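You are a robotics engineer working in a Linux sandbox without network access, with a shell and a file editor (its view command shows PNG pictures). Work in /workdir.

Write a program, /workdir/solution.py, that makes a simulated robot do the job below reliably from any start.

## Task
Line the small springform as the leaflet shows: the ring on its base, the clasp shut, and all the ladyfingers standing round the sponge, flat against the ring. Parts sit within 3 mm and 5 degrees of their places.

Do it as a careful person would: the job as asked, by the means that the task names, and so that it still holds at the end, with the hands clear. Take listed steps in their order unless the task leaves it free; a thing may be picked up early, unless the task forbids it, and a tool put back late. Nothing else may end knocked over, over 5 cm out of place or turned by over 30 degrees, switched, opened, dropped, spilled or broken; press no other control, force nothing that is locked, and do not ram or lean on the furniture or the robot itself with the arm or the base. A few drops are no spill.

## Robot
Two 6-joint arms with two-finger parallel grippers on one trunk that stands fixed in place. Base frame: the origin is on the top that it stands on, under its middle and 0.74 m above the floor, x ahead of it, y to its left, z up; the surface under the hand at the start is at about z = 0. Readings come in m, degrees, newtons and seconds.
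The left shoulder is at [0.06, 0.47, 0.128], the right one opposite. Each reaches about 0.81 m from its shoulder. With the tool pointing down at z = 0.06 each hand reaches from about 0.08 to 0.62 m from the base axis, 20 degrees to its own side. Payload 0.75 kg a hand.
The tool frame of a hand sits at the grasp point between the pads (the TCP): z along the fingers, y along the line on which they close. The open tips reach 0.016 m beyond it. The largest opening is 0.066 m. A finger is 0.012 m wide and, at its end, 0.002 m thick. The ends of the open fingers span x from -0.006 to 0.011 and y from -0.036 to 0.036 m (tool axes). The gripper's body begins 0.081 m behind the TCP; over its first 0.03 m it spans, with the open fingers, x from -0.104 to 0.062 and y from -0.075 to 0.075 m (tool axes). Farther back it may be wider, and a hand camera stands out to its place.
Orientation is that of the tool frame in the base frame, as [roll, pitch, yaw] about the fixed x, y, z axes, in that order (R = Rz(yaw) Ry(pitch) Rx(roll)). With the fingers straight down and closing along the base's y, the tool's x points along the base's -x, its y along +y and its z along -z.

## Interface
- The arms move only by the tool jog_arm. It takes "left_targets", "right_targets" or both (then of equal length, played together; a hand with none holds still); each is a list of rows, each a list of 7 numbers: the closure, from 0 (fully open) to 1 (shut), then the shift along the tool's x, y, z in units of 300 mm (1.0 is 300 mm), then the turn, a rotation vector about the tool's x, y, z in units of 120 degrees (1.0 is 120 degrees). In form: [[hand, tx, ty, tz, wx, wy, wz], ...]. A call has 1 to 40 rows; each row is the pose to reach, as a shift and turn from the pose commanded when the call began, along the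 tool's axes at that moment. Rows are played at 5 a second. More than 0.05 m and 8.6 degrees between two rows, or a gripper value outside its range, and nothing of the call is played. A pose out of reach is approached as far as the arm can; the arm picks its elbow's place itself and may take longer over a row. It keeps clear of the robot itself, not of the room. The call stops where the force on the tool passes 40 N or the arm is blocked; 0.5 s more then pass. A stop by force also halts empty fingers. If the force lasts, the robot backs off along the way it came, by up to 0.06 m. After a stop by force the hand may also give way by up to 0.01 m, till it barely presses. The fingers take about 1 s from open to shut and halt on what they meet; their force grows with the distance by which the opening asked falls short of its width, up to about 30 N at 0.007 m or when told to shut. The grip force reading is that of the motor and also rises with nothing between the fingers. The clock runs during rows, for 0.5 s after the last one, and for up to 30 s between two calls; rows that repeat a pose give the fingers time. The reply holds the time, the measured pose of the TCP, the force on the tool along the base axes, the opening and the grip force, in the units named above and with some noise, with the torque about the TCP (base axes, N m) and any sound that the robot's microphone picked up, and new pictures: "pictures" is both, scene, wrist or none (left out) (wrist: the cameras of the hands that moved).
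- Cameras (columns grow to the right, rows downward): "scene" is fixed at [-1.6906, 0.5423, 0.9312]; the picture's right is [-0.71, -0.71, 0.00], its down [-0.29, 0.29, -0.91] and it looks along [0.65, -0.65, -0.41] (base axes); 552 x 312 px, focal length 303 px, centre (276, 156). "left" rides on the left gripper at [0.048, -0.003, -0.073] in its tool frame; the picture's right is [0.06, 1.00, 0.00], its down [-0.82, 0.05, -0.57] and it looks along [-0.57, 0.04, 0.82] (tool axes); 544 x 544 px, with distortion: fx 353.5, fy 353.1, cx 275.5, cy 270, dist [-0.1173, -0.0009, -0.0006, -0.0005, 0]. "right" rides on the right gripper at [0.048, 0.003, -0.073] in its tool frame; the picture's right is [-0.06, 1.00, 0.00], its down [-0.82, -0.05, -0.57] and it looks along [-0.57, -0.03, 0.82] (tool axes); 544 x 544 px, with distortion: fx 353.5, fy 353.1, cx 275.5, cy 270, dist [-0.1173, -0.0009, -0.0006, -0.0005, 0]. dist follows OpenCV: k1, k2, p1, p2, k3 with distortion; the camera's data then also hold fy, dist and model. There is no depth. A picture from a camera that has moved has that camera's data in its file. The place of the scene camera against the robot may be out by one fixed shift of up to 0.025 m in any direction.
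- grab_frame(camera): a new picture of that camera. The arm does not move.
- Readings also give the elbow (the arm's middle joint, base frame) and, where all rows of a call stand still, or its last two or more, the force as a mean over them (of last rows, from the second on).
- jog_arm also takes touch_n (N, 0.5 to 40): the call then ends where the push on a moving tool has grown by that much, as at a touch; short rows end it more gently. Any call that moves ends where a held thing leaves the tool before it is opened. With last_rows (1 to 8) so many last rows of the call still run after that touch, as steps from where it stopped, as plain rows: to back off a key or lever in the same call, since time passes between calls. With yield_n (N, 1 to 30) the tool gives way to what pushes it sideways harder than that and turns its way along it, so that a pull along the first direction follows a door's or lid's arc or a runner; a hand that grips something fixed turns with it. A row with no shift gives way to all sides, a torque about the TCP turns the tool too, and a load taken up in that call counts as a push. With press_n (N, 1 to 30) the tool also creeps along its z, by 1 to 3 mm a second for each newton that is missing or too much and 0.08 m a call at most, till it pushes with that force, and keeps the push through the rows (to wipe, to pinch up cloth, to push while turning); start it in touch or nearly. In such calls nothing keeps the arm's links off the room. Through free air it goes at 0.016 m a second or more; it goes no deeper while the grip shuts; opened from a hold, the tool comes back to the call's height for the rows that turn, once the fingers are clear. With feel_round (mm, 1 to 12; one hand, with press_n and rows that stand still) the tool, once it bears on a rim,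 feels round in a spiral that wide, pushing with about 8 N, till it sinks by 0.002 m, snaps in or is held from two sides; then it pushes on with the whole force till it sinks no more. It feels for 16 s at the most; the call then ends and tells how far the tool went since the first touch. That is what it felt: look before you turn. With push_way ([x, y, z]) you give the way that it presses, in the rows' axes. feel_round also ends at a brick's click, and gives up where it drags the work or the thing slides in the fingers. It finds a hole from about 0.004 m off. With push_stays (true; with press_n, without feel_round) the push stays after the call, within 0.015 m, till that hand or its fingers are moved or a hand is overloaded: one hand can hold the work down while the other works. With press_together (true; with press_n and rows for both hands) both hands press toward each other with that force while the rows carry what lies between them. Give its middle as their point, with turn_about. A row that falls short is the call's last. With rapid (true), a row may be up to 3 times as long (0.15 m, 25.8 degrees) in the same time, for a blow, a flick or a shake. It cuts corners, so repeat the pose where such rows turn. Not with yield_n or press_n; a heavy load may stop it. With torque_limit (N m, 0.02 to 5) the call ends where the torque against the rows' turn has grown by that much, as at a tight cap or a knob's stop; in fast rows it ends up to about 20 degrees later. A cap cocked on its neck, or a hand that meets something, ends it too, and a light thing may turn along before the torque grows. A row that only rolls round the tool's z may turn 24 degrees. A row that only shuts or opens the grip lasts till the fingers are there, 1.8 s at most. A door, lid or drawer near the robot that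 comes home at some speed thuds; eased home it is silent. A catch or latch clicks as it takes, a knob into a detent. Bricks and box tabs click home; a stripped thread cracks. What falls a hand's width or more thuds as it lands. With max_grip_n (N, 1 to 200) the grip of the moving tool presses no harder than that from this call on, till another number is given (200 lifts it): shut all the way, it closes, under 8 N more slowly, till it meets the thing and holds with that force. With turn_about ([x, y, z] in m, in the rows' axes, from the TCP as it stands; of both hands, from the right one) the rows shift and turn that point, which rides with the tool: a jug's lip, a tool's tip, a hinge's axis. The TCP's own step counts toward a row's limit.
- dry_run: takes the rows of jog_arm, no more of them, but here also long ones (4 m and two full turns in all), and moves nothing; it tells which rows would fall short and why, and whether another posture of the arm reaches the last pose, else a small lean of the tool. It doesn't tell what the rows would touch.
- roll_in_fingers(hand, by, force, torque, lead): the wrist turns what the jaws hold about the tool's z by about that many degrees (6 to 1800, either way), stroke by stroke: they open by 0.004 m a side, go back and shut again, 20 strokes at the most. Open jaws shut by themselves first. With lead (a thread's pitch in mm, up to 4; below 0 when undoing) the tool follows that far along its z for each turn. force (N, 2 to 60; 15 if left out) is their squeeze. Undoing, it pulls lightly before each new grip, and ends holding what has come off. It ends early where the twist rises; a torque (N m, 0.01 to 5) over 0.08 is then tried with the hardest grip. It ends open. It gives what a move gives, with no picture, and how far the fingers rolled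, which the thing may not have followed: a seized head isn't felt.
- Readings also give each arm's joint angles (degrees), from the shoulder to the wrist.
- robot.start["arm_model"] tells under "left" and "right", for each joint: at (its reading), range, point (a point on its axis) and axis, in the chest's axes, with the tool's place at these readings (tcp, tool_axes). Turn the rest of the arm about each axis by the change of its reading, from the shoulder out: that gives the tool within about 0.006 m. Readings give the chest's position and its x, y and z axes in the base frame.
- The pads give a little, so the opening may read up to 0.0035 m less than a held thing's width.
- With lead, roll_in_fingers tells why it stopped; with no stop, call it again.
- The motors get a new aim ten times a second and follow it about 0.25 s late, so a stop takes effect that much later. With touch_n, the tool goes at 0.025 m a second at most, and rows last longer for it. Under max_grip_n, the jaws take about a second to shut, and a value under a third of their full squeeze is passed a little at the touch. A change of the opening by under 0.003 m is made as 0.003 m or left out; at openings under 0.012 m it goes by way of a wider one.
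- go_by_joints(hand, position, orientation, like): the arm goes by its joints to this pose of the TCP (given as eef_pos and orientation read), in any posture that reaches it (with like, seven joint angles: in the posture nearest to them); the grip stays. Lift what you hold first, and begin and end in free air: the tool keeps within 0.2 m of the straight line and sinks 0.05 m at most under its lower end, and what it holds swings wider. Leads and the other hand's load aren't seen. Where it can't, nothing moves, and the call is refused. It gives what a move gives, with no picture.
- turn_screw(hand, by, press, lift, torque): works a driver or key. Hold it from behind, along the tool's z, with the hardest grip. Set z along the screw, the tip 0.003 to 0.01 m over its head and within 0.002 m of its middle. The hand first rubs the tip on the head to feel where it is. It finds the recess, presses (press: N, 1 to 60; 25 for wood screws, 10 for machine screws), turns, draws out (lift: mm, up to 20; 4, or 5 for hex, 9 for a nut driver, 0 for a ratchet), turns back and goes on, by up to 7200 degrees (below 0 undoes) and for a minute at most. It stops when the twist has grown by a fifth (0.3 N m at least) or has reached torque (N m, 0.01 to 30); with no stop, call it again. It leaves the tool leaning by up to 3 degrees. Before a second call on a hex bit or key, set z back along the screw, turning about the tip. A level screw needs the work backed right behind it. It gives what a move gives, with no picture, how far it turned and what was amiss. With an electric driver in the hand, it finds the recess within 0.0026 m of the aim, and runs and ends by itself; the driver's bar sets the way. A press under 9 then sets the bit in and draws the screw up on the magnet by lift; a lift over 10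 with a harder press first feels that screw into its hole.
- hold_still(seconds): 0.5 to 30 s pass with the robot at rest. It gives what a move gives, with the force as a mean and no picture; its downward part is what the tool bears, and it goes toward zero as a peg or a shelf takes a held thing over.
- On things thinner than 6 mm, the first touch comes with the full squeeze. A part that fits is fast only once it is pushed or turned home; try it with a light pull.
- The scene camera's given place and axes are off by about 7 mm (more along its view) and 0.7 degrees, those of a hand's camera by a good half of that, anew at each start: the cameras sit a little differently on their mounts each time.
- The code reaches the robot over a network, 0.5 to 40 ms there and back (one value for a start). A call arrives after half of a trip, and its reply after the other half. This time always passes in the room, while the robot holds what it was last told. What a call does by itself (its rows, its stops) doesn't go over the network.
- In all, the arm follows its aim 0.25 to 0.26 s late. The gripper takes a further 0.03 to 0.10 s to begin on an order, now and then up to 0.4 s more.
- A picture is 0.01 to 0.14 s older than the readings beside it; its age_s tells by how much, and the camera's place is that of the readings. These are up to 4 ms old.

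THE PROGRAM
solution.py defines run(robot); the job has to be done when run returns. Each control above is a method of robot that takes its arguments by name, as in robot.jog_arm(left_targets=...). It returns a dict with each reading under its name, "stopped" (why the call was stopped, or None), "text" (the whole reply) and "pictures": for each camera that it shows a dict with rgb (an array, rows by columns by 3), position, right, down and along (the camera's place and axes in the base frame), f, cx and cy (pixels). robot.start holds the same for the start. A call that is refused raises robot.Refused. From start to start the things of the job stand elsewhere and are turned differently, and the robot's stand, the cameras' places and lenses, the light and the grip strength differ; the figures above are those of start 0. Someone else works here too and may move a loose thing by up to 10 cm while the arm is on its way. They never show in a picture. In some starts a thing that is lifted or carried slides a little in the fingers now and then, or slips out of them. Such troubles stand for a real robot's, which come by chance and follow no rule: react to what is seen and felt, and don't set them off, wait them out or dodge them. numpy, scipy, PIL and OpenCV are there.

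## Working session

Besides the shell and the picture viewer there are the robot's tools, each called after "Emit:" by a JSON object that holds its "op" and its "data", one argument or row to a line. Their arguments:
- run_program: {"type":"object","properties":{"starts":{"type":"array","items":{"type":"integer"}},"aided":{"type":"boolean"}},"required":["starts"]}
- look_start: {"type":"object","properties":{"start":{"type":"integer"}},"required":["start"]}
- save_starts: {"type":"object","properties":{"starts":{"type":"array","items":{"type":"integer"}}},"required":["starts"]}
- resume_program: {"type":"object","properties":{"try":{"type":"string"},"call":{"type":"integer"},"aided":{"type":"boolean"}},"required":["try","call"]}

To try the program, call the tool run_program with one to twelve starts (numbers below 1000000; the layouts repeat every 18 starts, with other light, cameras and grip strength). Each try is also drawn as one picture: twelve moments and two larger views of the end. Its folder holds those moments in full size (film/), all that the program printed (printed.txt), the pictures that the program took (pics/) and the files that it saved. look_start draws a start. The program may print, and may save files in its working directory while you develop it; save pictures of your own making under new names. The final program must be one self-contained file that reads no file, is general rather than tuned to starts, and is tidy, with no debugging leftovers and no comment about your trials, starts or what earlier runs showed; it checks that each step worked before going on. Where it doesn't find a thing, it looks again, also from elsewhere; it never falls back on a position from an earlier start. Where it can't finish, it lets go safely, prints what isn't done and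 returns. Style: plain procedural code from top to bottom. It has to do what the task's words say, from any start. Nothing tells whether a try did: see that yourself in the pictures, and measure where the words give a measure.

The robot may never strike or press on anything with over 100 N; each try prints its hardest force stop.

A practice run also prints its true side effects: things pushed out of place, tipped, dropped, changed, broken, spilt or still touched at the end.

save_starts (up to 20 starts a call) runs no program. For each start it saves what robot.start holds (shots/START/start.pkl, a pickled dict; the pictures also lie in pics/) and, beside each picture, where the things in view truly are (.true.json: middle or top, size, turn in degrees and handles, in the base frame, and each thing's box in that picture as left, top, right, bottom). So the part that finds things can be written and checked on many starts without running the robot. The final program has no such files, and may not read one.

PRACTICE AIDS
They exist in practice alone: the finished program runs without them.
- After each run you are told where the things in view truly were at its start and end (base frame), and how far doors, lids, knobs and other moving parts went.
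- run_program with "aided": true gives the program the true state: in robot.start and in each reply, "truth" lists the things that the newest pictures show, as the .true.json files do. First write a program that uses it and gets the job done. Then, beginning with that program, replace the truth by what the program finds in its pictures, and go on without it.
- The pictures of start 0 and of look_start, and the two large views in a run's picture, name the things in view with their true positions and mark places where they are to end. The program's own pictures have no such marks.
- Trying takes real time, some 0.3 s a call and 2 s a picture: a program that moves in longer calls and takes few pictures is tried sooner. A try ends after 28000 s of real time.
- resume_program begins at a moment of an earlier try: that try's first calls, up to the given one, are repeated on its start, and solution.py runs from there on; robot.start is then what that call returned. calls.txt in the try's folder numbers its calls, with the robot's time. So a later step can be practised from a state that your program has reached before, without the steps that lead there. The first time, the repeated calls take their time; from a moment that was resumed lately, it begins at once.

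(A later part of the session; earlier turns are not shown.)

```bash
cd /workdir/dev; wc -l p*.py; cat p1_core.py
```

```text
  316 p1_core.py
  434 p2_vision.py
  162 p3_find.py
  201 p4_pan.py
  366 p5_line.py
   12 pc.py
   16 plot.py
 1507 total
"""Line a small springform: ring on the base, clasp shut, twelve ladyfingers round the sponge.

The left hand sets the ring on the base, shuts the clasp and brings the pan within reach of the
right hand, which stands the ladyfingers in it. The arms' readings are off by some degrees, so
every picture is matched against outlines of the parts, and one Kalman filter keeps track of the
arms' errors and of where the parts are.

Lengths are in mm, angles in radians, and poses are 4 x 4 matrices.
"""
import cv2
import numpy as np
from scipy.spatial.transform import Rotation

DEG = np.pi / 180
HANDS = ("left", "right")
SIDE = {"left": -1, "right": 1}

# The arms
UPPER_ARM, ELBOW_OFFSET, FOREARM, HAND_LENGTH = 300.0, 59.5, 300.0, 199.8
MAX_STRETCH, SHOULDER_CLEARANCE = 598.0, 178.0
JOINT_LOW = np.array([-171, -100, 5, -171, -101, -171]) * DEG
JOINT_HIGH = np.array([171, 68, 174, 171, 123, 171]) * DEG
JOINT_FRICTION = np.array([0.24, 0.60, 0.40, 0.18, 0.15, 0.28]) * DEG
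JOINT_SAG = np.array([0, 0.3, 0.7, 0, 0.1, 0]) * DEG
FULL_OPENING = 66.0
FINGERTIP, PAD_MIDDLE = 15.0, 4.0

# The parts
FLANGE_RADIUS, FLANGE_TOP, FLOOR_TOP = 70.0, 3.0, 9.0
SPONGE_RADIUS, SPONGE_TOP = 48.0, 30.0
RING_INSIDE, BEAD_RADIUS, BEAD, RING_HEIGHT = 61.3, 63.3, 1.3, 52.0
CLASP_PIVOT = (12.0, -68.6, 28.0)
BISCUIT_HALF = np.array([14.0, 5.0, 40.0])
RACK_HALF, RACK_FLOOR, SOCKET_TOP = np.array([110.0, 55.0]), 12.0, 30.0
SOCKETS = [(x, y) for y in (-28.0, 28.0) for x in (-90.0, -54.0, -18.0, 18.0, 54.0, 90.0)]
BISCUITS = ["ladyfinger %d" % (k + 1) for k in range(len(SOCKETS))]
THINGS = ["base", "ring", "lever", "rack", "left fingers", "right fingers"] + BISCUITS

# How the job is done
CRUISING_HEIGHT, CARRYING_HEIGHT = 135.0, 178.0
WALL_GRIP_HEIGHT, BISCUIT_GRIP_HEIGHT = 43.0, 36.0
SLOT_RADIUS = 55.0
SLOTS = (45 + 30 * np.arange(12) + np.array([0.8, 0.5, 0.25, 0, 0, 0, 0, 0, -0.25, -0.5, -0.8, 0])) * DEG
PAN_REACH, POST_RADIUS, EDGE_GAP = 470.0, 85.0, 37.0
OVERHEAD = np.array([0, 0, 300.0])
ANY_ANGLE, SHUT = np.arange(0, 91, 2), [0]
FROM_ABOVE, OFF_CENTRE, ASLANT = (18, 12, 6, 0, -6, -12, -20, -30, -40), (0, -10, 10, -20), (-15, -25, -5, -40)
SEARCH_PLACES = {"base": [(300, 70), (300, 270), (220, -20), (300, 450)],
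                 "ring": [(310, 310), (300, 120), (320, 480), (200, 200)],
                 "rack": [(330, -240), (280, -80), (320, -420)]}

# An arm's errors: joint offsets, bending, its stand, the camera's mount and what is left over
OFFSETS, BENDING, STAND, MOUNT, SLACK = (slice(k, k + 6) for k in range(0, 30, 6))
SLACK_SIGMA = np.array([0.8] * 3 + [0.25 * DEG] * 3)
ARM_SIGMA = np.r_[np.array([1.5, 1.5, 1.5, 2.5, 2.5, 2.5]) * DEG, [0.7 * DEG] * 6,
                  [2.0] * 3, [0.3 * DEG] * 3, [5.0] * 3, [0.4 * DEG] * 3, SLACK_SIGMA]
INDEX = {"left": np.arange(30), "right": np.arange(30, 60)}
INDEX.update({name: 60 + 6 * k + np.arange(6) for k, name in enumerate(THINGS)})

# What the program knows while it runs
belief = np.zeros(60 + 6 * len(THINGS))
spread = np.zeros((len(belief), len(belief)))
parent, anchor, sounds, full_squeezes = {}, {}, [], []
joints, width, squeeze, opening, aim, sag, mount, last_look, taken_at = ({} for _ in range(9))


class Trouble(Exception):
    """A step did not work."""


# ---------------------------------------------------------------- poses and kinematics

def pose(shift=(0, 0, 0), turn=(0, 0, 0)):
    frame = np.eye(4)
    frame[:3, :3] = cv2.Rodrigues(np.array(turn, float))[0]
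    frame[:3, 3] = shift
    return frame


def nudge(six):
    return pose(six[:3], six[3:])


def twist(frame):
    return np.r_[frame[:3, 3], Rotation.from_matrix(frame[:3, :3]).as_rotvec()]


def inverse(frame):
    return np.linalg.inv(frame)


def apply(frame, points):
    return np.asarray(points, float) @ frame[:3, :3].T + frame[:3, 3]


def unit(vectors):
    return vectors / np.maximum(np.linalg.norm(vectors, axis=-1, keepdims=True), 1e-9)


def wrap(angle):
    return (angle + np.pi) % (2 * np.pi) - np.pi


def bearing(vector):
    return np.arctan2(vector[1], vector[0])


def heading(frame):
    return bearing(frame[:2, 0])


def lean(frame):
    return np.arccos(np.clip(frame[2, 2], -1, 1))


def flat(x, y, z=0.0, yaw=0.0):
    return pose((x, y, z), (0, 0, yaw))


def raised(frame, height):
    return flat(0, 0, height) @ frame


def pointing_down(x, y, z, yaw, pitch=0.0):
    return flat(x, y, z, yaw) @ pose(turn=(0, np.pi + pitch, 0))


def shoulder(hand):
    return np.array([60.0, -470.0 * SIDE[hand], 128.0])


def forward(hand, q):
    return (pose(shoulder(hand), (0, 0, q[0])) @ pose(turn=(0, q[1], 0))
            @ pose((ELBOW_OFFSET, 0, UPPER_ARM), (0, q[2], 0)) @ pose((0, 0, FOREARM), (0, 0, q[3]))
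            @ pose(turn=(0, q[4], 0)) @ pose((0, 0, HAND_LENGTH), (0, 0, q[5])))


def wrist_of(hand, frame):
    return frame[:3, 3] - HAND_LENGTH * frame[:3, 2] - shoulder(hand)


def backward(hand, frame):
    wrist = wrist_of(hand, frame)
    upper, kink = np.hypot(ELBOW_OFFSET, UPPER_ARM), np.arctan2(ELBOW_OFFSET, UPPER_ARM)
    bend = np.arccos(np.clip((wrist @ wrist - upper ** 2 - FOREARM ** 2) / (2 * upper * FOREARM), -1, 1))
    swing = bearing(wrist)
    lift = (np.arctan2(np.hypot(*wrist[:2]), wrist[2]) - kink
            - np.arctan2(FOREARM * np.sin(bend), upper + FOREARM * np.cos(bend)))
    rest = pose(turn=(0, -lift - bend - kink, 0)) @ pose(turn=(0, 0, -swing)) @ frame
    return np.array([swing, lift, bend + kink, bearing(rest[:2, 2]), lean(rest),
                     np.arctan2(rest[2, 1], -rest[2, 0])])


def tool_pose(hand, q=None, state=belief):
    """Where the tool truly is at these joint readings."""
    q = joints[hand] if q is None else q
    errors = state[INDEX[hand]]
    give, slope = errors[BENDING], np.sin(q[1] + q[2])
    bent = [0, give[0] * (np.sin(q[1] + 0.2) + slope - 1), give[1] * (slope - 1),
            give[2] * np.sin(q[3]) + 0.3 * give[3] * np.sin(q[5]),
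            give[4] * np.sin(q[1] + q[2] + q[4]) + 0.3 * give[5] * np.cos(q[5]), 0]
    return nudge(errors[STAND]) @ forward(hand, q + errors[OFFSETS] + bent) @ nudge(errors[SLACK])


def camera_pose(hand, state=belief):
    return tool_pose(hand, state=state) @ mount[hand] @ nudge(state[INDEX[hand]][MOUNT])


def reading_for(hand, goal):
    """The tool pose that is read when the tool is truly at the goal."""
    reading = goal
    for _ in range(5):
        q = backward(hand, reading)
        reading = goal @ inverse(tool_pose(hand, q)) @ forward(hand, q)
    return reading


def in_reach(hand, goal, margin=0.0):
    reading = reading_for(hand, goal)
    q = backward(hand, reading)
    beside = reading[:3, 3] - shoulder(hand)
    return bool(np.linalg.norm(wrist_of(hand, reading)) < MAX_STRETCH - margin
                and (beside[2] > -10 or np.linalg.norm(beside[:2]) > SHOULDER_CLEARANCE + 2 * margin)
                and np.all(q > JOINT_LOW + margin * DEG / 2) and np.all(q < JOINT_HIGH - margin * DEG / 2))


# ---------------------------------------------------------------- where things are

def place_of(name, state=belief):
    if name is None:
        return np.eye(4)
    if name in HANDS:
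        return tool_pose(name, state=state)
    return place_of(parent[name], state) @ anchor[name] @ nudge(state[INDEX[name]])


def relative(name, other):
    return inverse(place_of(other)) @ place_of(name)


def loosen(name, mm, degrees, pivot=np.eye(4)):
    """Allow that a thing has moved by about this much along and about the axes of a pivot on it."""
    sigma = np.r_[np.broadcast_to(mm, 3), np.broadcast_to(degrees, 3) * DEG]
    axes = pivot[:3, :3]
    effect = np.block([[axes, np.cross(pivot[:3, 3], axes.T).T], [0 * axes, axes]]) * sigma
    spread[np.ix_(INDEX[name], INDEX[name])] += effect @ effect.T


def attach(name, holder, frame, mm, degrees):
    """From now on the thing is taken to ride on the holder (None: the table) at this pose."""
    parent[name], anchor[name] = holder, frame
    belief[INDEX[name]] = 0
    spread[INDEX[name], :] = 0
    spread[:, INDEX[name]] = 0
    loosen(name, mm, degrees)


def riders(name):
    """The thing and all that rides on it."""
    return [name] + [rider for other in parent if parent[other] == name for rider in riders(other)]


def carriers(name):
    """The thing and all that it rides on."""
    return [name] + (carriers(parent[name]) if parent.get(name) else [])


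def remember():
    return belief.copy(), spread.copy(), dict(parent), dict(anchor)


def recall(memory):
    belief[:], spread[:] = memory[:2]
    for table, kept in zip((parent, anchor), memory[2:]):
        table.clear()
        table.update(kept)


# ---------------------------------------------------------------- moving

def take_readings(reply):
    for hand in HANDS:
        turn = Rotation.from_euler("xyz", reply[hand + "_orientation"], degrees=True).as_rotvec()
        joints[hand] = backward(hand, pose(np.array(reply[hand + "_eef_pos"]) * 1000, turn))
        width[hand], squeeze[hand] = reply[hand + "_width"] * 1000, reply[hand + "_finger_force"]
    sounds.extend(line for line in reply["text"].splitlines() if line.startswith("heard"))


def play(robot, hand, path, **options):
    """Play commanded tool poses, five a second. A stop on the way raises Trouble."""
    while path:
        steps = []
        for frame in path[:40]:
            step = twist(inverse(aim[hand]) @ frame)
            if np.linalg.norm(step[3:]) > 160 * DEG:
                break
            steps.append(step)
        closure = 1 - opening[hand] / FULL_OPENING
        rows = [np.r_[closure, step[:3] / 300, step[3:] / (120 * DEG)].tolist() for step in steps]
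        reply = robot.jog_arm(**{hand + "_targets": rows}, **options)
        aim[hand], path = path[len(rows) - 1], path[len(rows):]
        take_readings(reply)
        if reply["stopped"] or "out of reach" in reply["text"]:
            aim[hand] = forward(hand, joints[hand] - sag[hand])
            raise Trouble("the %s arm was stopped: %s" % (hand, reply["stopped"] or "out of reach"))


def path_to(hand, command, stride):
    """Commanded poses on a straight line to these joint angles; the wrist turns as its joints allow."""
    begin, end = backward(hand, aim[hand]), forward(hand, command)[:3, 3]
    fine = [forward(hand, begin + part * (command - begin)) for part in np.linspace(0, 1, 9)]
    turn = 8 * max(np.linalg.norm(twist(inverse(a) @ b)[3:]) for a, b in zip(fine, fine[1:]))
    count = int(max(np.linalg.norm(end - aim[hand][:3, 3]) / stride, turn / (7.5 * DEG))) + 1
    path = []
    for part in np.arange(1, count + 1) / count:
        frame = forward(hand, begin + part * (command - begin))
        frame[:3, 3] = (1 - part) * aim[hand][:3, 3] + part * end
        path.append(frame)
    return path


def joint_moves(hand, goal, tip):
    """Joint changes toward the goal. Joints that need to turn too little to come unstuck stay,
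    and the others make up for them at the tip, a point in the tool's frame."""
    q = joints[hand]
    target = backward(hand, reading_for(hand, goal))
    if np.abs(target - q).max() > 10 * DEG:
        return target - q
    there = inverse(tool_pose(hand, target) @ pose(tip))
    effect = np.array([twist(there @ tool_pose(hand, target + step) @ pose(tip)) for step in np.eye(6) * 1e-5]).T
    effect *= np.array([1, 1, 1, 30, 30, 30])[:, None] / 1e-5
    moves, free = target - q, np.ones(6, bool)
    for least in ([0, 0, 0, 0.6, 0, 0.9], [0.025, 0.03, 0.03, 0, 0.03, 0]):
        free &= np.abs(moves) > np.array(least) * DEG
        moves = np.zeros(6)
        moves[free] = np.linalg.lstsq(effect[:, free], effect @ (target - q), rcond=None)[0]
    return moves


def move(robot, hand, goal, stride=25.0, tip=(0, 0, FINGERTIP), rest=1):
    """Go straight to a true tool pose, aiming past it by the joints' friction and sag."""
    if not in_reach(hand, goal):
        raise Trouble("the %s hand cannot reach %s" % (hand, np.round(goal[:3, 3])))
    moves = joint_moves(hand, goal, tip)
    target = joints[hand] + moves
    command = np.where(moves != 0, target - sag[hand] + JOINT_FRICTION * np.sign(moves), backward(hand, aim[hand]))
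    path = path_to(hand, command, stride)
    play(robot, hand, path + path[-1:] * rest)
    sag[hand] = sag[hand] + 0.6 * np.clip(joints[hand] - target, -DEG, DEG) * (moves != 0)


def grip(robot, hand, gap, force=200.0, rows=2):
    opening[hand] = gap
    play(robot, hand, [aim[hand]] * rows, max_grip_n=force)
```

```bash
cd /workdir/dev; cat p2_vision.py
```

```text
# ---------------------------------------------------------------- outlines of the parts
# An outline is a list of (points, tangents, colour) in the part's own frame, seen from the eye.
# It runs anticlockwise round the part; colour weighs red, green and blue so that their sum rises
# on the way out of the part. ANY accepts every change.

WARMER, COOLER, LESS_BLUE = (1, 0, -1), (-1, 0, 1), (0.65, 0, -1)
DARKER, LIGHTER, ANY = (-1, 0, 0.3), (0.5, 0.5, 0), (0, 0, 0)


def circle(radius, z, count):
    angle = np.arange(count) * 2 * np.pi / count
    return (np.c_[radius * np.cos(angle), radius * np.sin(angle), np.full(count, float(z))],
            np.c_[-np.sin(angle), np.cos(angle), np.zeros(count)])


def arc(eye, radius, z, colour, facing=(-9, 9), rounding=0.0):
    """The part of a round edge over which the eye leans outward by a slope within facing."""
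    points, tangents = circle(radius, z, 150 if eye[2] > 140 else 300)
    slope = (points[:, :2] @ eye[:2] / radius - radius) / max(eye[2] - z, 1)
    keep = (slope > facing[0]) & (slope <= facing[1])
    points = points + rounding * unit(np.cross(tangents, eye - points))
    return points[keep], tangents[keep], colour


def line(begin, end, count, colour, inset=0.05):
    begin, end = np.array(begin, float), np.array(end, float)
    part = np.linspace(inset, 1 - inset, count)[:, None]
    return begin + part * (end - begin), np.tile(unit(end - begin), (count, 1)), colour


def base_outline(eye):
    edges = [arc(eye, FLANGE_RADIUS, FLANGE_TOP - 0.3, WARMER, (-9, 0)), arc(eye, FLANGE_RADIUS, 1.4, WARMER, (0, 9)),
             arc(eye, SPONGE_RADIUS - 6.2, SPONGE_TOP - 4.6, COOLER, (-9, -0.05), 6.5)]
    if not parent.get("ring"):
        edges.append(arc(eye, SPONGE_RADIUS, FLOOR_TOP + 1.5, COOLER, (0.05, 9)))
    return edges


def ring_outline(eye):
    top = RING_HEIGHT - 1.2
    edges = [arc(eye, BEAD_RADIUS, top, WARMER, (-9, -0.15), BEAD), arc(eye, BEAD_RADIUS, top, ANY, (-0.15, 0.08), BEAD),
             arc(eye, BEAD_RADIUS, top, ANY, (-0.1, 9), -BEAD)]
    if parent.get("ring") != "base":
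        edges += [arc(eye, RING_INSIDE, 0, DARKER, (-9, -0.19)), arc(eye, RING_INSIDE + 1.7, 0.5, LIGHTER, (0.2, 9))]
    return edges


def lever_outline():
    bar = [((10, 0.1), (41, 0.1), 8), ((39, 2.7), (6, 2.7), 10)]
    tab = [((42, 1.3), (48.7, 1.3), 3), ((48.7, 1.3), (48.7, 5.3), 5), ((48.7, 5.3), (41, 5.3), 4), ((41, 5.3), (41, 3.3), 2)]
    return [line((*begin, z), (*end, z), count, LESS_BLUE, 0.15 if count > 5 else 0.3)
            for sides, z in ((bar, 9), (tab, 8.3)) for begin, end, count in sides]


def rack_outline(eye):
    corners = np.array([(1, -1), (1, 1), (-1, 1), (-1, -1), (1, -1)]) * RACK_HALF
    edges = []
    for begin, end in zip(corners, corners[1:]):
        along = end - begin
        slope = unit(np.array([along[1], -along[0]])) @ (eye[:2] - begin) / eye[2]
        z = 0 if slope > 0 else RACK_FLOOR
        points, tangents, colour = line((*begin, z), (*end, z), int(np.linalg.norm(along) / 4), WARMER, 0.02)
        above = points[:, :2] + (eye - points)[:, :2] * (SOCKET_TOP - z) / (eye[2] - z)
        keep = ~np.all(np.abs(above[:, None] - SOCKETS) < (14, 19.5), axis=2).any(axis=1)
        edges.append((points[keep], tangents[keep], colour))
    return edges


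def sockets_outline():
    corners = np.array([(7, -16), (7, 16), (-7, 16), (-7, -16), (7, -16)])
    return [line((*begin, SOCKET_TOP), (*end, SOCKET_TOP), 2, ANY, 0.3)
            for socket in SOCKETS for begin, end in zip(corners + socket, corners[1:] + socket)]


def biscuit_mesh():
    cap, angle = np.meshgrid(np.linspace(0, np.pi / 2, 8), (np.arange(40) + 0.5) * np.pi / 20)
    across = [np.sign(part) * np.abs(part) ** 0.855 for part in (np.cos(angle), np.sin(angle))]
    end = np.stack([(9.9 + 4.1 * np.cos(cap)) * across[0], (3.4 + 1.68 * np.cos(cap)) * across[1],
                    28.2 + 11.8 * np.sin(cap)], -1).reshape(-1, 3)
    return np.vstack([end, end * (1, 1, -1)])


BISCUIT_MESH = biscuit_mesh()


def biscuit_outline(name, eye):
    toward = unit(eye)
    right = unit(np.cross((0.3, 0.9, 0.1), toward))
    rays = BISCUIT_MESH - eye
    seen = np.c_[rays @ right, rays @ np.cross(toward, right)] / -(rays @ toward)[:, None]
    hull = cv2.convexHull((seen * 1000).astype(np.float32), returnPoints=False)[:, 0]
    hull = np.r_[hull, hull[0]]
    run = np.r_[0, np.cumsum(np.linalg.norm(np.diff(seen[hull], axis=0), axis=1))]
    count = int(np.clip(run[-1] * 110, 40, 120))
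    where = np.interp((np.arange(count) + 0.5) / count * run[-1], run, np.arange(len(hull)))
    begin, end = BISCUIT_MESH[hull[where.astype(int)]], BISCUIT_MESH[hull[where.astype(int) + 1]]
    points = begin + (where % 1)[:, None] * (end - begin)
    points[:, :2] *= 1 - 0.057 * np.maximum(0, 1 - (points[:, 2:] / 30) ** 2)
    keep = points[:, 2] > (-18 if parent[name] == "rack" else -50)
    return [(points[keep], unit(end - begin)[keep], ANY)]


def finger_corners(hand, side):
    """Along a finger's outline: up its ridge, the ridge's end, both ends of the tip, up its far edge."""
    corners = np.array([(13.7, 13.1, -9.8), (9.05, 1.2, 15.2), (9.05, 0, 15.2), (-1.05, 0, 15.2), (-15.4, 3.9, -24.8)])
    return (corners + (0, width[hand] / 2, 0)) * (1, side, 1)


def fingers_outline(hand):
    edges = []
    for side in (1, -1):
        corners = finger_corners(hand, side)
        edges += [line(*corners[[k, k + 1][::side]], 14, LIGHTER, 0.12) for k in (0, 2, 3)]
    return edges


def outline(name, eye):
    if name in BISCUITS:
        return biscuit_outline(name, eye)
    if name.endswith("fingers"):
        return fingers_outline(parent[name])
    if name == "lever":
        return lever_outline()
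    if name == "rack":
        return rack_outline(eye) + sockets_outline()
    return base_outline(eye) if name == "base" else ring_outline(eye)


def solids(name):
    """Upright oval tubes that block the view: half axes, bottom, top and the share that is hollow."""
    if name in BISCUITS:
        return [(15.5, 6.3, -40, 41, 0)]
    if name == "ring":
        return [(65.5, 65.5, 0, RING_HEIGHT + 0.5, 0.92)]
    if name == "base":
        return [(49, 49, 0, SPONGE_TOP, 0)]
    return []


def own_solids(name):
    return {"ring": [(62.6, 62.6, 1, RING_HEIGHT - 4, 0.99)], "base": [(47.3, 47.3, 0, 24, 0), (60, 60, 0, 9, 0)]}.get(name, [])


def blocked(eye, points, solid):
    half_x, half_y, bottom, top, hollow = solid
    rise = eye[2] - points[:, 2] + 1e-6
    ends = np.clip(np.sort([(bottom - points[:, 2]) / rise, (top - points[:, 2]) / rise], axis=0), 0, 1)
    start, ray = points[:, :2] / (half_x, half_y), (eye - points)[:, :2] / (half_x, half_y)
    nearest = np.clip(-np.sum(start * ray, 1) / (np.sum(ray * ray, 1) + 1e-9), *ends)
    least, first, last = (np.linalg.norm(start + part[:, None] * ray, axis=1) for part in (nearest, *ends))
    return (ends[1] > ends[0]) & (least < 1) & (np.maximum(first, last) > hollow)


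# ---------------------------------------------------------------- pictures

def picture_pose(picture):
    turn = Rotation.from_matrix(np.c_[picture["right"], picture["down"], picture["along"]])
    return pose(np.array(picture["position"]) * 1000, turn.as_rotvec())


def project(view, points):
    """The pixels of points that are given in the camera's axes."""
    x, y = np.moveaxis(points[..., :2] / np.maximum(points[..., 2:], 1), -1, 0).clip(-3, 3)
    k1, k2, p1, p2, k3 = view["dist"]
    square = np.minimum(x * x + y * y, 2.2)
    scale = 1 + square * (k1 + square * (k2 + square * k3))
    return np.stack([view["cx"] + view["f"] * (x * scale + 2 * p1 * x * y + p2 * (square + 2 * x * x)),
                     view["cy"] + view["fy"] * (y * scale + 2 * p2 * x * y + p1 * (square + 2 * y * y))], -1)


def sample(image, pixels):
    grid = pixels.reshape(len(pixels), -1, 2).astype(np.float32)
    return cv2.remap(image, grid, None, cv2.INTER_LINEAR).reshape(pixels.shape[:-1] + image.shape[2:])


def in_camera(view, name, state=belief):
    return inverse(camera_pose(view["hand"], state)) @ place_of(name, state)


def clear_part(view, fingers=True):
    """A mask of the picture without its border and the fingers."""
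    mask = np.zeros(view["rgb"].shape[:2], np.uint8)
    mask[4:-4, 4:-4] = 1
    for side in (1, -1) if fingers else ():
        corners = finger_corners(view["hand"], side)
        back = np.linspace(0, 1, 8)[:, None]
        edge = np.vstack([corners[1] + 2.7 * back[::-1] * (corners[0] - corners[1]), corners[2],
                          corners[3] + 1.9 * back * (corners[4] - corners[3]), (-25, 90 * side, -60)])
        polygon = [project(view, apply(in_camera(view, view["hand"]), edge)).astype(np.int32)]
        cv2.fillPoly(mask, polygon, 0)
        cv2.polylines(mask, polygon, True, 0, 9)
    return mask


def return_to(view, fading=0.0):
    """Take the arm to stand as it did for this picture. The further it has moved, the less its slack is known."""
    hand = view["hand"]
    joints[hand] = backward(hand, picture_pose(view) @ inverse(mount[hand]))
    kept = np.exp(-np.linalg.norm(joints[hand] - last_look[hand]) / (40 * DEG) - fading)
    slack = INDEX[hand][SLACK]
    belief[slack] *= kept
    spread[slack, :] *= kept
    spread[:, slack] *= kept
    spread[slack, slack] += (1 - kept ** 2) * SLACK_SIGMA ** 2
    last_look[hand] = joints[hand]
    return view


def view_of(picture, hand):
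    """Make a picture ready for matching."""
    view = return_to(dict(picture, hand=hand, image=picture["rgb"].astype(np.float32)), 0.02)
    warmth = cv2.blur(view["image"] @ np.float32(WARMER), (5, 1))
    view["grain"] = 0.74 * np.median(np.abs(warmth[2:] - warmth[:-2])) + 0.05
    view["clear"] = clear_part(view)
    return view


def look(robot, hand):
    return view_of(robot.grab_frame(camera=hand)["pictures"][hand], hand)


def visible_outline(view, name):
    """The points, tangents and colours of a thing's outline that nothing hides."""
    frame, place = in_camera(view, name), place_of(name)
    eye = inverse(frame)[:3, 3]
    edges = outline(name, eye)
    points, tangents = (np.vstack([edge[k] for edge in edges]) for k in (0, 1))
    colours = np.vstack([np.tile(edge[2], (len(edge[0]), 1)) for edge in edges])
    pixels = project(view, apply(frame, points))
    if name.endswith("fingers"):
        keep = sample(clear_part(view, fingers=False), pixels) > 0
    else:
        keep = (sample(view["clear"], pixels) > 0) & (apply(frame, points)[:, 2] > 20)
        for other in parent:
            into = inverse(place_of(other)) @ place
            for solid in own_solids(name) if other == name else solids(other):
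                keep &= ~blocked(apply(into, eye), apply(into, points), solid)
    return points[keep], tangents[keep], colours[keep]


def visible_edges(view, name):
    """A thing's outline in the picture: pixels, outward normals, colours, pixels per mm, and how
    far each point moves along its normal when the thing shifts and turns."""
    pieces = [visible_outline(view, name)]
    for rider in riders(name)[1:] if name == "rack" else ():
        into = relative(rider, name)
        points, tangents, colours = (part[::2] for part in visible_outline(view, rider))
        pieces.append((apply(into, points), tangents @ into[:3, :3].T, colours))
    points, tangents, colours = (np.vstack(part) for part in zip(*pieces))
    frame = in_camera(view, name)
    pixels = project(view, apply(frame, points))
    shifts = np.stack([project(view, apply(frame, points + step)) - pixels for step in np.eye(3) * 0.01], 1) / 0.01
    along = unit(np.einsum("nk,nkp->np", tangents, shifts))
    normals = np.c_[-along[:, 1], along[:, 0]]
    slopes = np.einsum("nkp,np->nk", shifts, normals)
    return pixels, normals, colours, np.linalg.norm(slopes, axis=1), np.c_[slopes, np.cross(points, slopes)]


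def contrast(change):
    return np.hypot(0.65 * change.mean(-1), change @ WARMER)


def edge_profiles(view, pixels, normals, colours, reach):
    """Offsets along the normals, and how sharply the colour changes at each; over 1 is an edge."""
    offsets = np.arange(-reach - 1, reach + 1.1, 0.5)
    across = pixels[:, None] + offsets[:, None] * normals[:, None]
    along = (normals[:, ::-1] * (1, -1))[:, None]
    shades = np.mean([sample(view["image"], (across + step * along).clip(0, len(view["image"]) - 1))
                      for step in (-2.4, -1.2, 0, 1.2, 2.4)], 0)
    change = (shades[:, 4:] - shades[:, :-4]) / 2
    strength = np.where(colours.any(1)[:, None], np.einsum("nsc,nc->ns", change, colours).clip(0), contrast(change))
    return offsets[2:-2], strength / (2.0 * view["grain"] + 0.008 * shades[:, 2:-2].mean(2))


def nearest_edges(view, pixels, normals, colours, reach):
    """How far off each point's edge lies, and whether it has one."""
    offsets, strength = edge_profiles(view, pixels, normals, colours, reach + 0.5)
    before, middle, after = strength[:, :-2], strength[:, 1:-1], strength[:, 2:]
    peaks = (middle >= before) & (middle > after) & (middle > 1)
    best = np.arange(len(pixels)), np.argmax(peaks * middle * np.exp(-(offsets[1:-1] / reach) ** 2), 1)
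    fraction = (before - after)[best] / np.minimum((before - 2 * middle + after)[best], -1e-6)
    return offsets[1:-1][best[1]] + 0.25 * fraction.clip(-1, 1), peaks[best]


def best_guess(view, edges, doubt):
    """Of many poses within the doubt, the one whose outline lies on the most edges."""
    pixels, normals, colours, _, slopes = edges
    sigma = np.sqrt(np.einsum("ni,ij,nj->n", slopes, doubt, slopes).max())
    if sigma < 2:
        return np.zeros(6)
    reach = int(min(3 * sigma + 2, 70))
    offsets, strength = edge_profiles(view, pixels, normals, colours, reach)
    root, dice, best = np.linalg.cholesky(doubt + 1e-12 * np.eye(6)), np.random.default_rng(0), np.zeros((1, 6))
    for scatter in (1.2, 0.5, 0.25, 0.12):
        blur = max(1.0, 0.4 * sigma * scatter)
        merit = cv2.GaussianBlur(strength ** 2 / (strength ** 2 + 4), (int(blur * 3) * 2 + 1, 1), blur)
        tries = np.resize(best, (1500, 6)) + scatter * dice.standard_normal((1500, 6))
        where = np.rint(2 * (tries @ root.T @ slopes.T + reach)).astype(int).clip(0, len(offsets) - 1)
        score = merit[np.arange(len(pixels)), where].mean(1) * np.exp(-0.01 * np.sum(tries ** 2, 1))
        best = tries[np.argsort(-score)[:20]]
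    return root @ best[0]


def fit(view, name, share=0.6, least=12, within=40.0):
    """Match a thing's outline to the picture, seeking it within about so many mm. If that share of
    the outline lies on edges, update the belief and return the share, else return 0."""
    edges = visible_edges(view, name)
    if len(edges[0]) < least:
        return 0
    before, back = belief.copy(), inverse(in_camera(view, name))
    effect = np.zeros((6, len(belief)))
    for part in {view["hand"], *carriers(name)}:
        for k in INDEX[part]:
            change = back @ in_camera(view, name, belief + 1e-5 * (np.arange(len(belief)) == k))
            effect[:, k] = change[[0, 1, 2, 2, 0, 1], [3, 3, 3, 1, 2, 0]] / 1e-5
    gain = spread @ effect.T
    doubt = effect @ gain + 1e-12 * np.eye(6)
    nearby = inverse(inverse(doubt) + np.diag([1, 1, 0, 0, 0, 100 ** 2]) / within ** 2)
    pull = np.linalg.solve(doubt, best_guess(view, edges, (nearby + nearby.T) / 2))
    for reach in (5, 3, 2, 2):
        belief[:] = before + gain @ pull
        pixels, normals, colours, scale, slopes = visible_edges(view, name)
        if len(pixels) < least:
            belief[:] = before
            return 0
        offsets, found = nearest_edges(view, pixels, normals, colours, reach + int(np.median(scale) / 2))
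        offsets += slopes @ doubt @ pull
        noise = np.hypot(0.6, 0.3 * scale)
        for tolerance in (reach, reach / 2, reach / 3):
            miss = (offsets - slopes @ doubt @ pull) / noise
            weights = found / noise ** 2 / (1 + (miss / tolerance) ** 2) / max(1, found.sum() / 100)
            information = slopes.T * weights @ slopes
            blend = inverse(np.eye(6) + information @ doubt)
            pull = blend @ (slopes.T * weights) @ offsets
    on_edges = np.mean(found & (np.abs(miss) < 1.3))
    if on_edges < share or pull @ doubt @ pull > 60:
        belief[:] = before
        return 0
    belief[:] = before + gain @ pull
    spread[:] -= gain @ blend @ information @ gain.T
    spread[:] = (spread + spread.T) / 2
    return on_edges


def search(view, edges, yaws, middle, span):
    """The likeliest poses on the table, within span of the middle, of an outline as seen from above."""
    ticks = np.arange(-span - 130, span + 131, 2.0)
    x, y = np.meshgrid(middle[0] + ticks, middle[1] + ticks)
    edges = [edge for edge in edges if len(edge[0]) and any(edge[2])]
    scores = np.zeros((len(yaws),) + x.shape, np.float32)
    for points, tangents, colour in edges:
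        pixels = project(view, apply(in_camera(view, None), np.dstack([x, y, 0 * x + points[:, 2].mean()])))
        shade = cv2.GaussianBlur(sample(view["image"] @ np.float32(colour), pixels), (0, 0), 1)
        rise = np.dstack(np.gradient(shade)[::-1]) * cv2.erode(sample(view["clear"], pixels), np.ones((5, 5)))[..., None]
        rise /= np.linalg.norm(rise, axis=2, keepdims=True) + 4
        for score, yaw in zip(scores, yaws):
            kernel = np.zeros((131, 131, 2), np.float32)
            cells = np.rint(apply(flat(0, 0, 0, yaw), points) / 2).astype(int) + 65
            np.add.at(kernel, (cells[:, 1], cells[:, 0]), apply(flat(0, 0, 0, yaw - np.pi / 2), tangents)[:, :2])
            score += sum(cv2.filter2D(rise[..., k], -1, kernel[..., k]) for k in (0, 1))
    scores *= (np.hypot(x - middle[0], y - middle[1]) < span) / sum(len(edge[0]) for edge in edges)
    poses = []
    while scores.max() > 0.08 and len(poses) < 3:
        k, row, column = np.unravel_index(scores.argmax(), scores.shape)
        poses.append(flat(x[row, column], y[row, column], 0, yaws[k]))
        scores *= np.hypot(x - x[row, column], y - y[row, column]) > 15
    return poses


def socket_pose(socket, slant=0.0):
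    """A ladyfinger in a socket of the rack, leaning by this angle."""
    return flat(*socket, RACK_FLOOR + 10, np.pi / 2) @ pose(turn=(slant, 0, 0)) @ flat(0, 0, BISCUIT_HALF[2] - 10)


def lever_pose(angle):
    """The lever on the ring when it stands open by this angle."""
    return flat(*CLASP_PIVOT, np.pi + angle)


def best_of(views, name, guesses, **demands):
    """Try several guesses (holder, pose, mm, degrees) at where a thing is, and keep the one that fits best."""
    memory = best = remember()
    best_share = 0
    for guess in guesses:
        attach(name, *guess)
        for biscuit, socket in zip(BISCUITS, SOCKETS) if name == "rack" and BISCUITS[0] not in parent else ():
            attach(biscuit, "rack", socket_pose(socket), (0.5, 0.5, 0.2), 0.5)
        share = np.mean([fit(return_to(view), name, **demands) for view in views])
        if share > best_share + 0.04:
            best, best_share = remember(), share
        recall(memory)
        if best_share > 0.93:
            break
    recall(best)
    return best_share


def find_in(view, name, middle, span):
    """Find the base, the ring or the rack anew in this picture."""
    yaws = np.arange(-177, 0, 3) * DEG if name == "rack" else [heading(place_of(name)) if name in parent else -np.pi / 2]
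    edges = outline(name, OVERHEAD) + (ring_outline(OVERHEAD) if parent.get("ring") == name else [])
    guesses = [(None, frame, (40, 40, 0.2), (0.05, 0.05, 10)) for frame in search(view, edges, yaws, middle, span)]
    return best_of([view], name, guesses, least=60, within=3)


def find_lever(view, angles):
    """Find the lever, open by one of these angles, anywhere round the ring."""
    edges = lever_outline()
    points, tangents = (np.vstack([edge[k] for edge in edges]) for k in (0, 1))
    outward = 0.9 * np.cross(tangents, (0, 0, 1))
    yaws = np.arange(-180, 180, 0.5) * DEG
    turns = np.array([flat(0, 0, 0, yaw)[:3, :3].T for yaw in yaws])
    frame, shade, scores = in_camera(view, "ring"), view["image"] @ np.float32(LESS_BLUE), []
    for angle in angles:
        outside, inside = (apply(lever_pose(angle * DEG), points + side * outward) @ turns for side in (1, -1))
        hidden = blocked(inverse(frame)[:3, 3], outside.reshape(-1, 3), solids("ring")[0]).reshape(len(yaws), -1)
        outside, inside = project(view, apply(frame, outside)), project(view, apply(frame, inside))
        rise = (sample(shade, outside) - sample(shade, inside)) * sample(view["clear"], inside) * ~hidden
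        scores.append(np.sum(rise / (np.abs(rise) + 12), 1))
    row, column = np.unravel_index(np.argmax(scores), np.shape(scores))
    memory = remember()
    attach("ring", parent["ring"], relative("ring", parent["ring"]) @ flat(0, 0, 0, yaws[column]),
           (1, 1, 0.1) if parent["ring"] else (20, 20, 0.2), (0.05, 0.05, 2))
    attach("lever", "ring", lever_pose(angles[row] * DEG), 0.1, (0.1, 0.1, 2 if len(angles) > 1 else 0.3))
    if fit(view, "ring", share=0.5, within=0.2) and fit(view, "lever", share=0.75, least=18, within=0.2):
        return True
    recall(memory)
    return False


def clasp_angle():
    return wrap(heading(relative("lever", "ring")) - np.pi)
```

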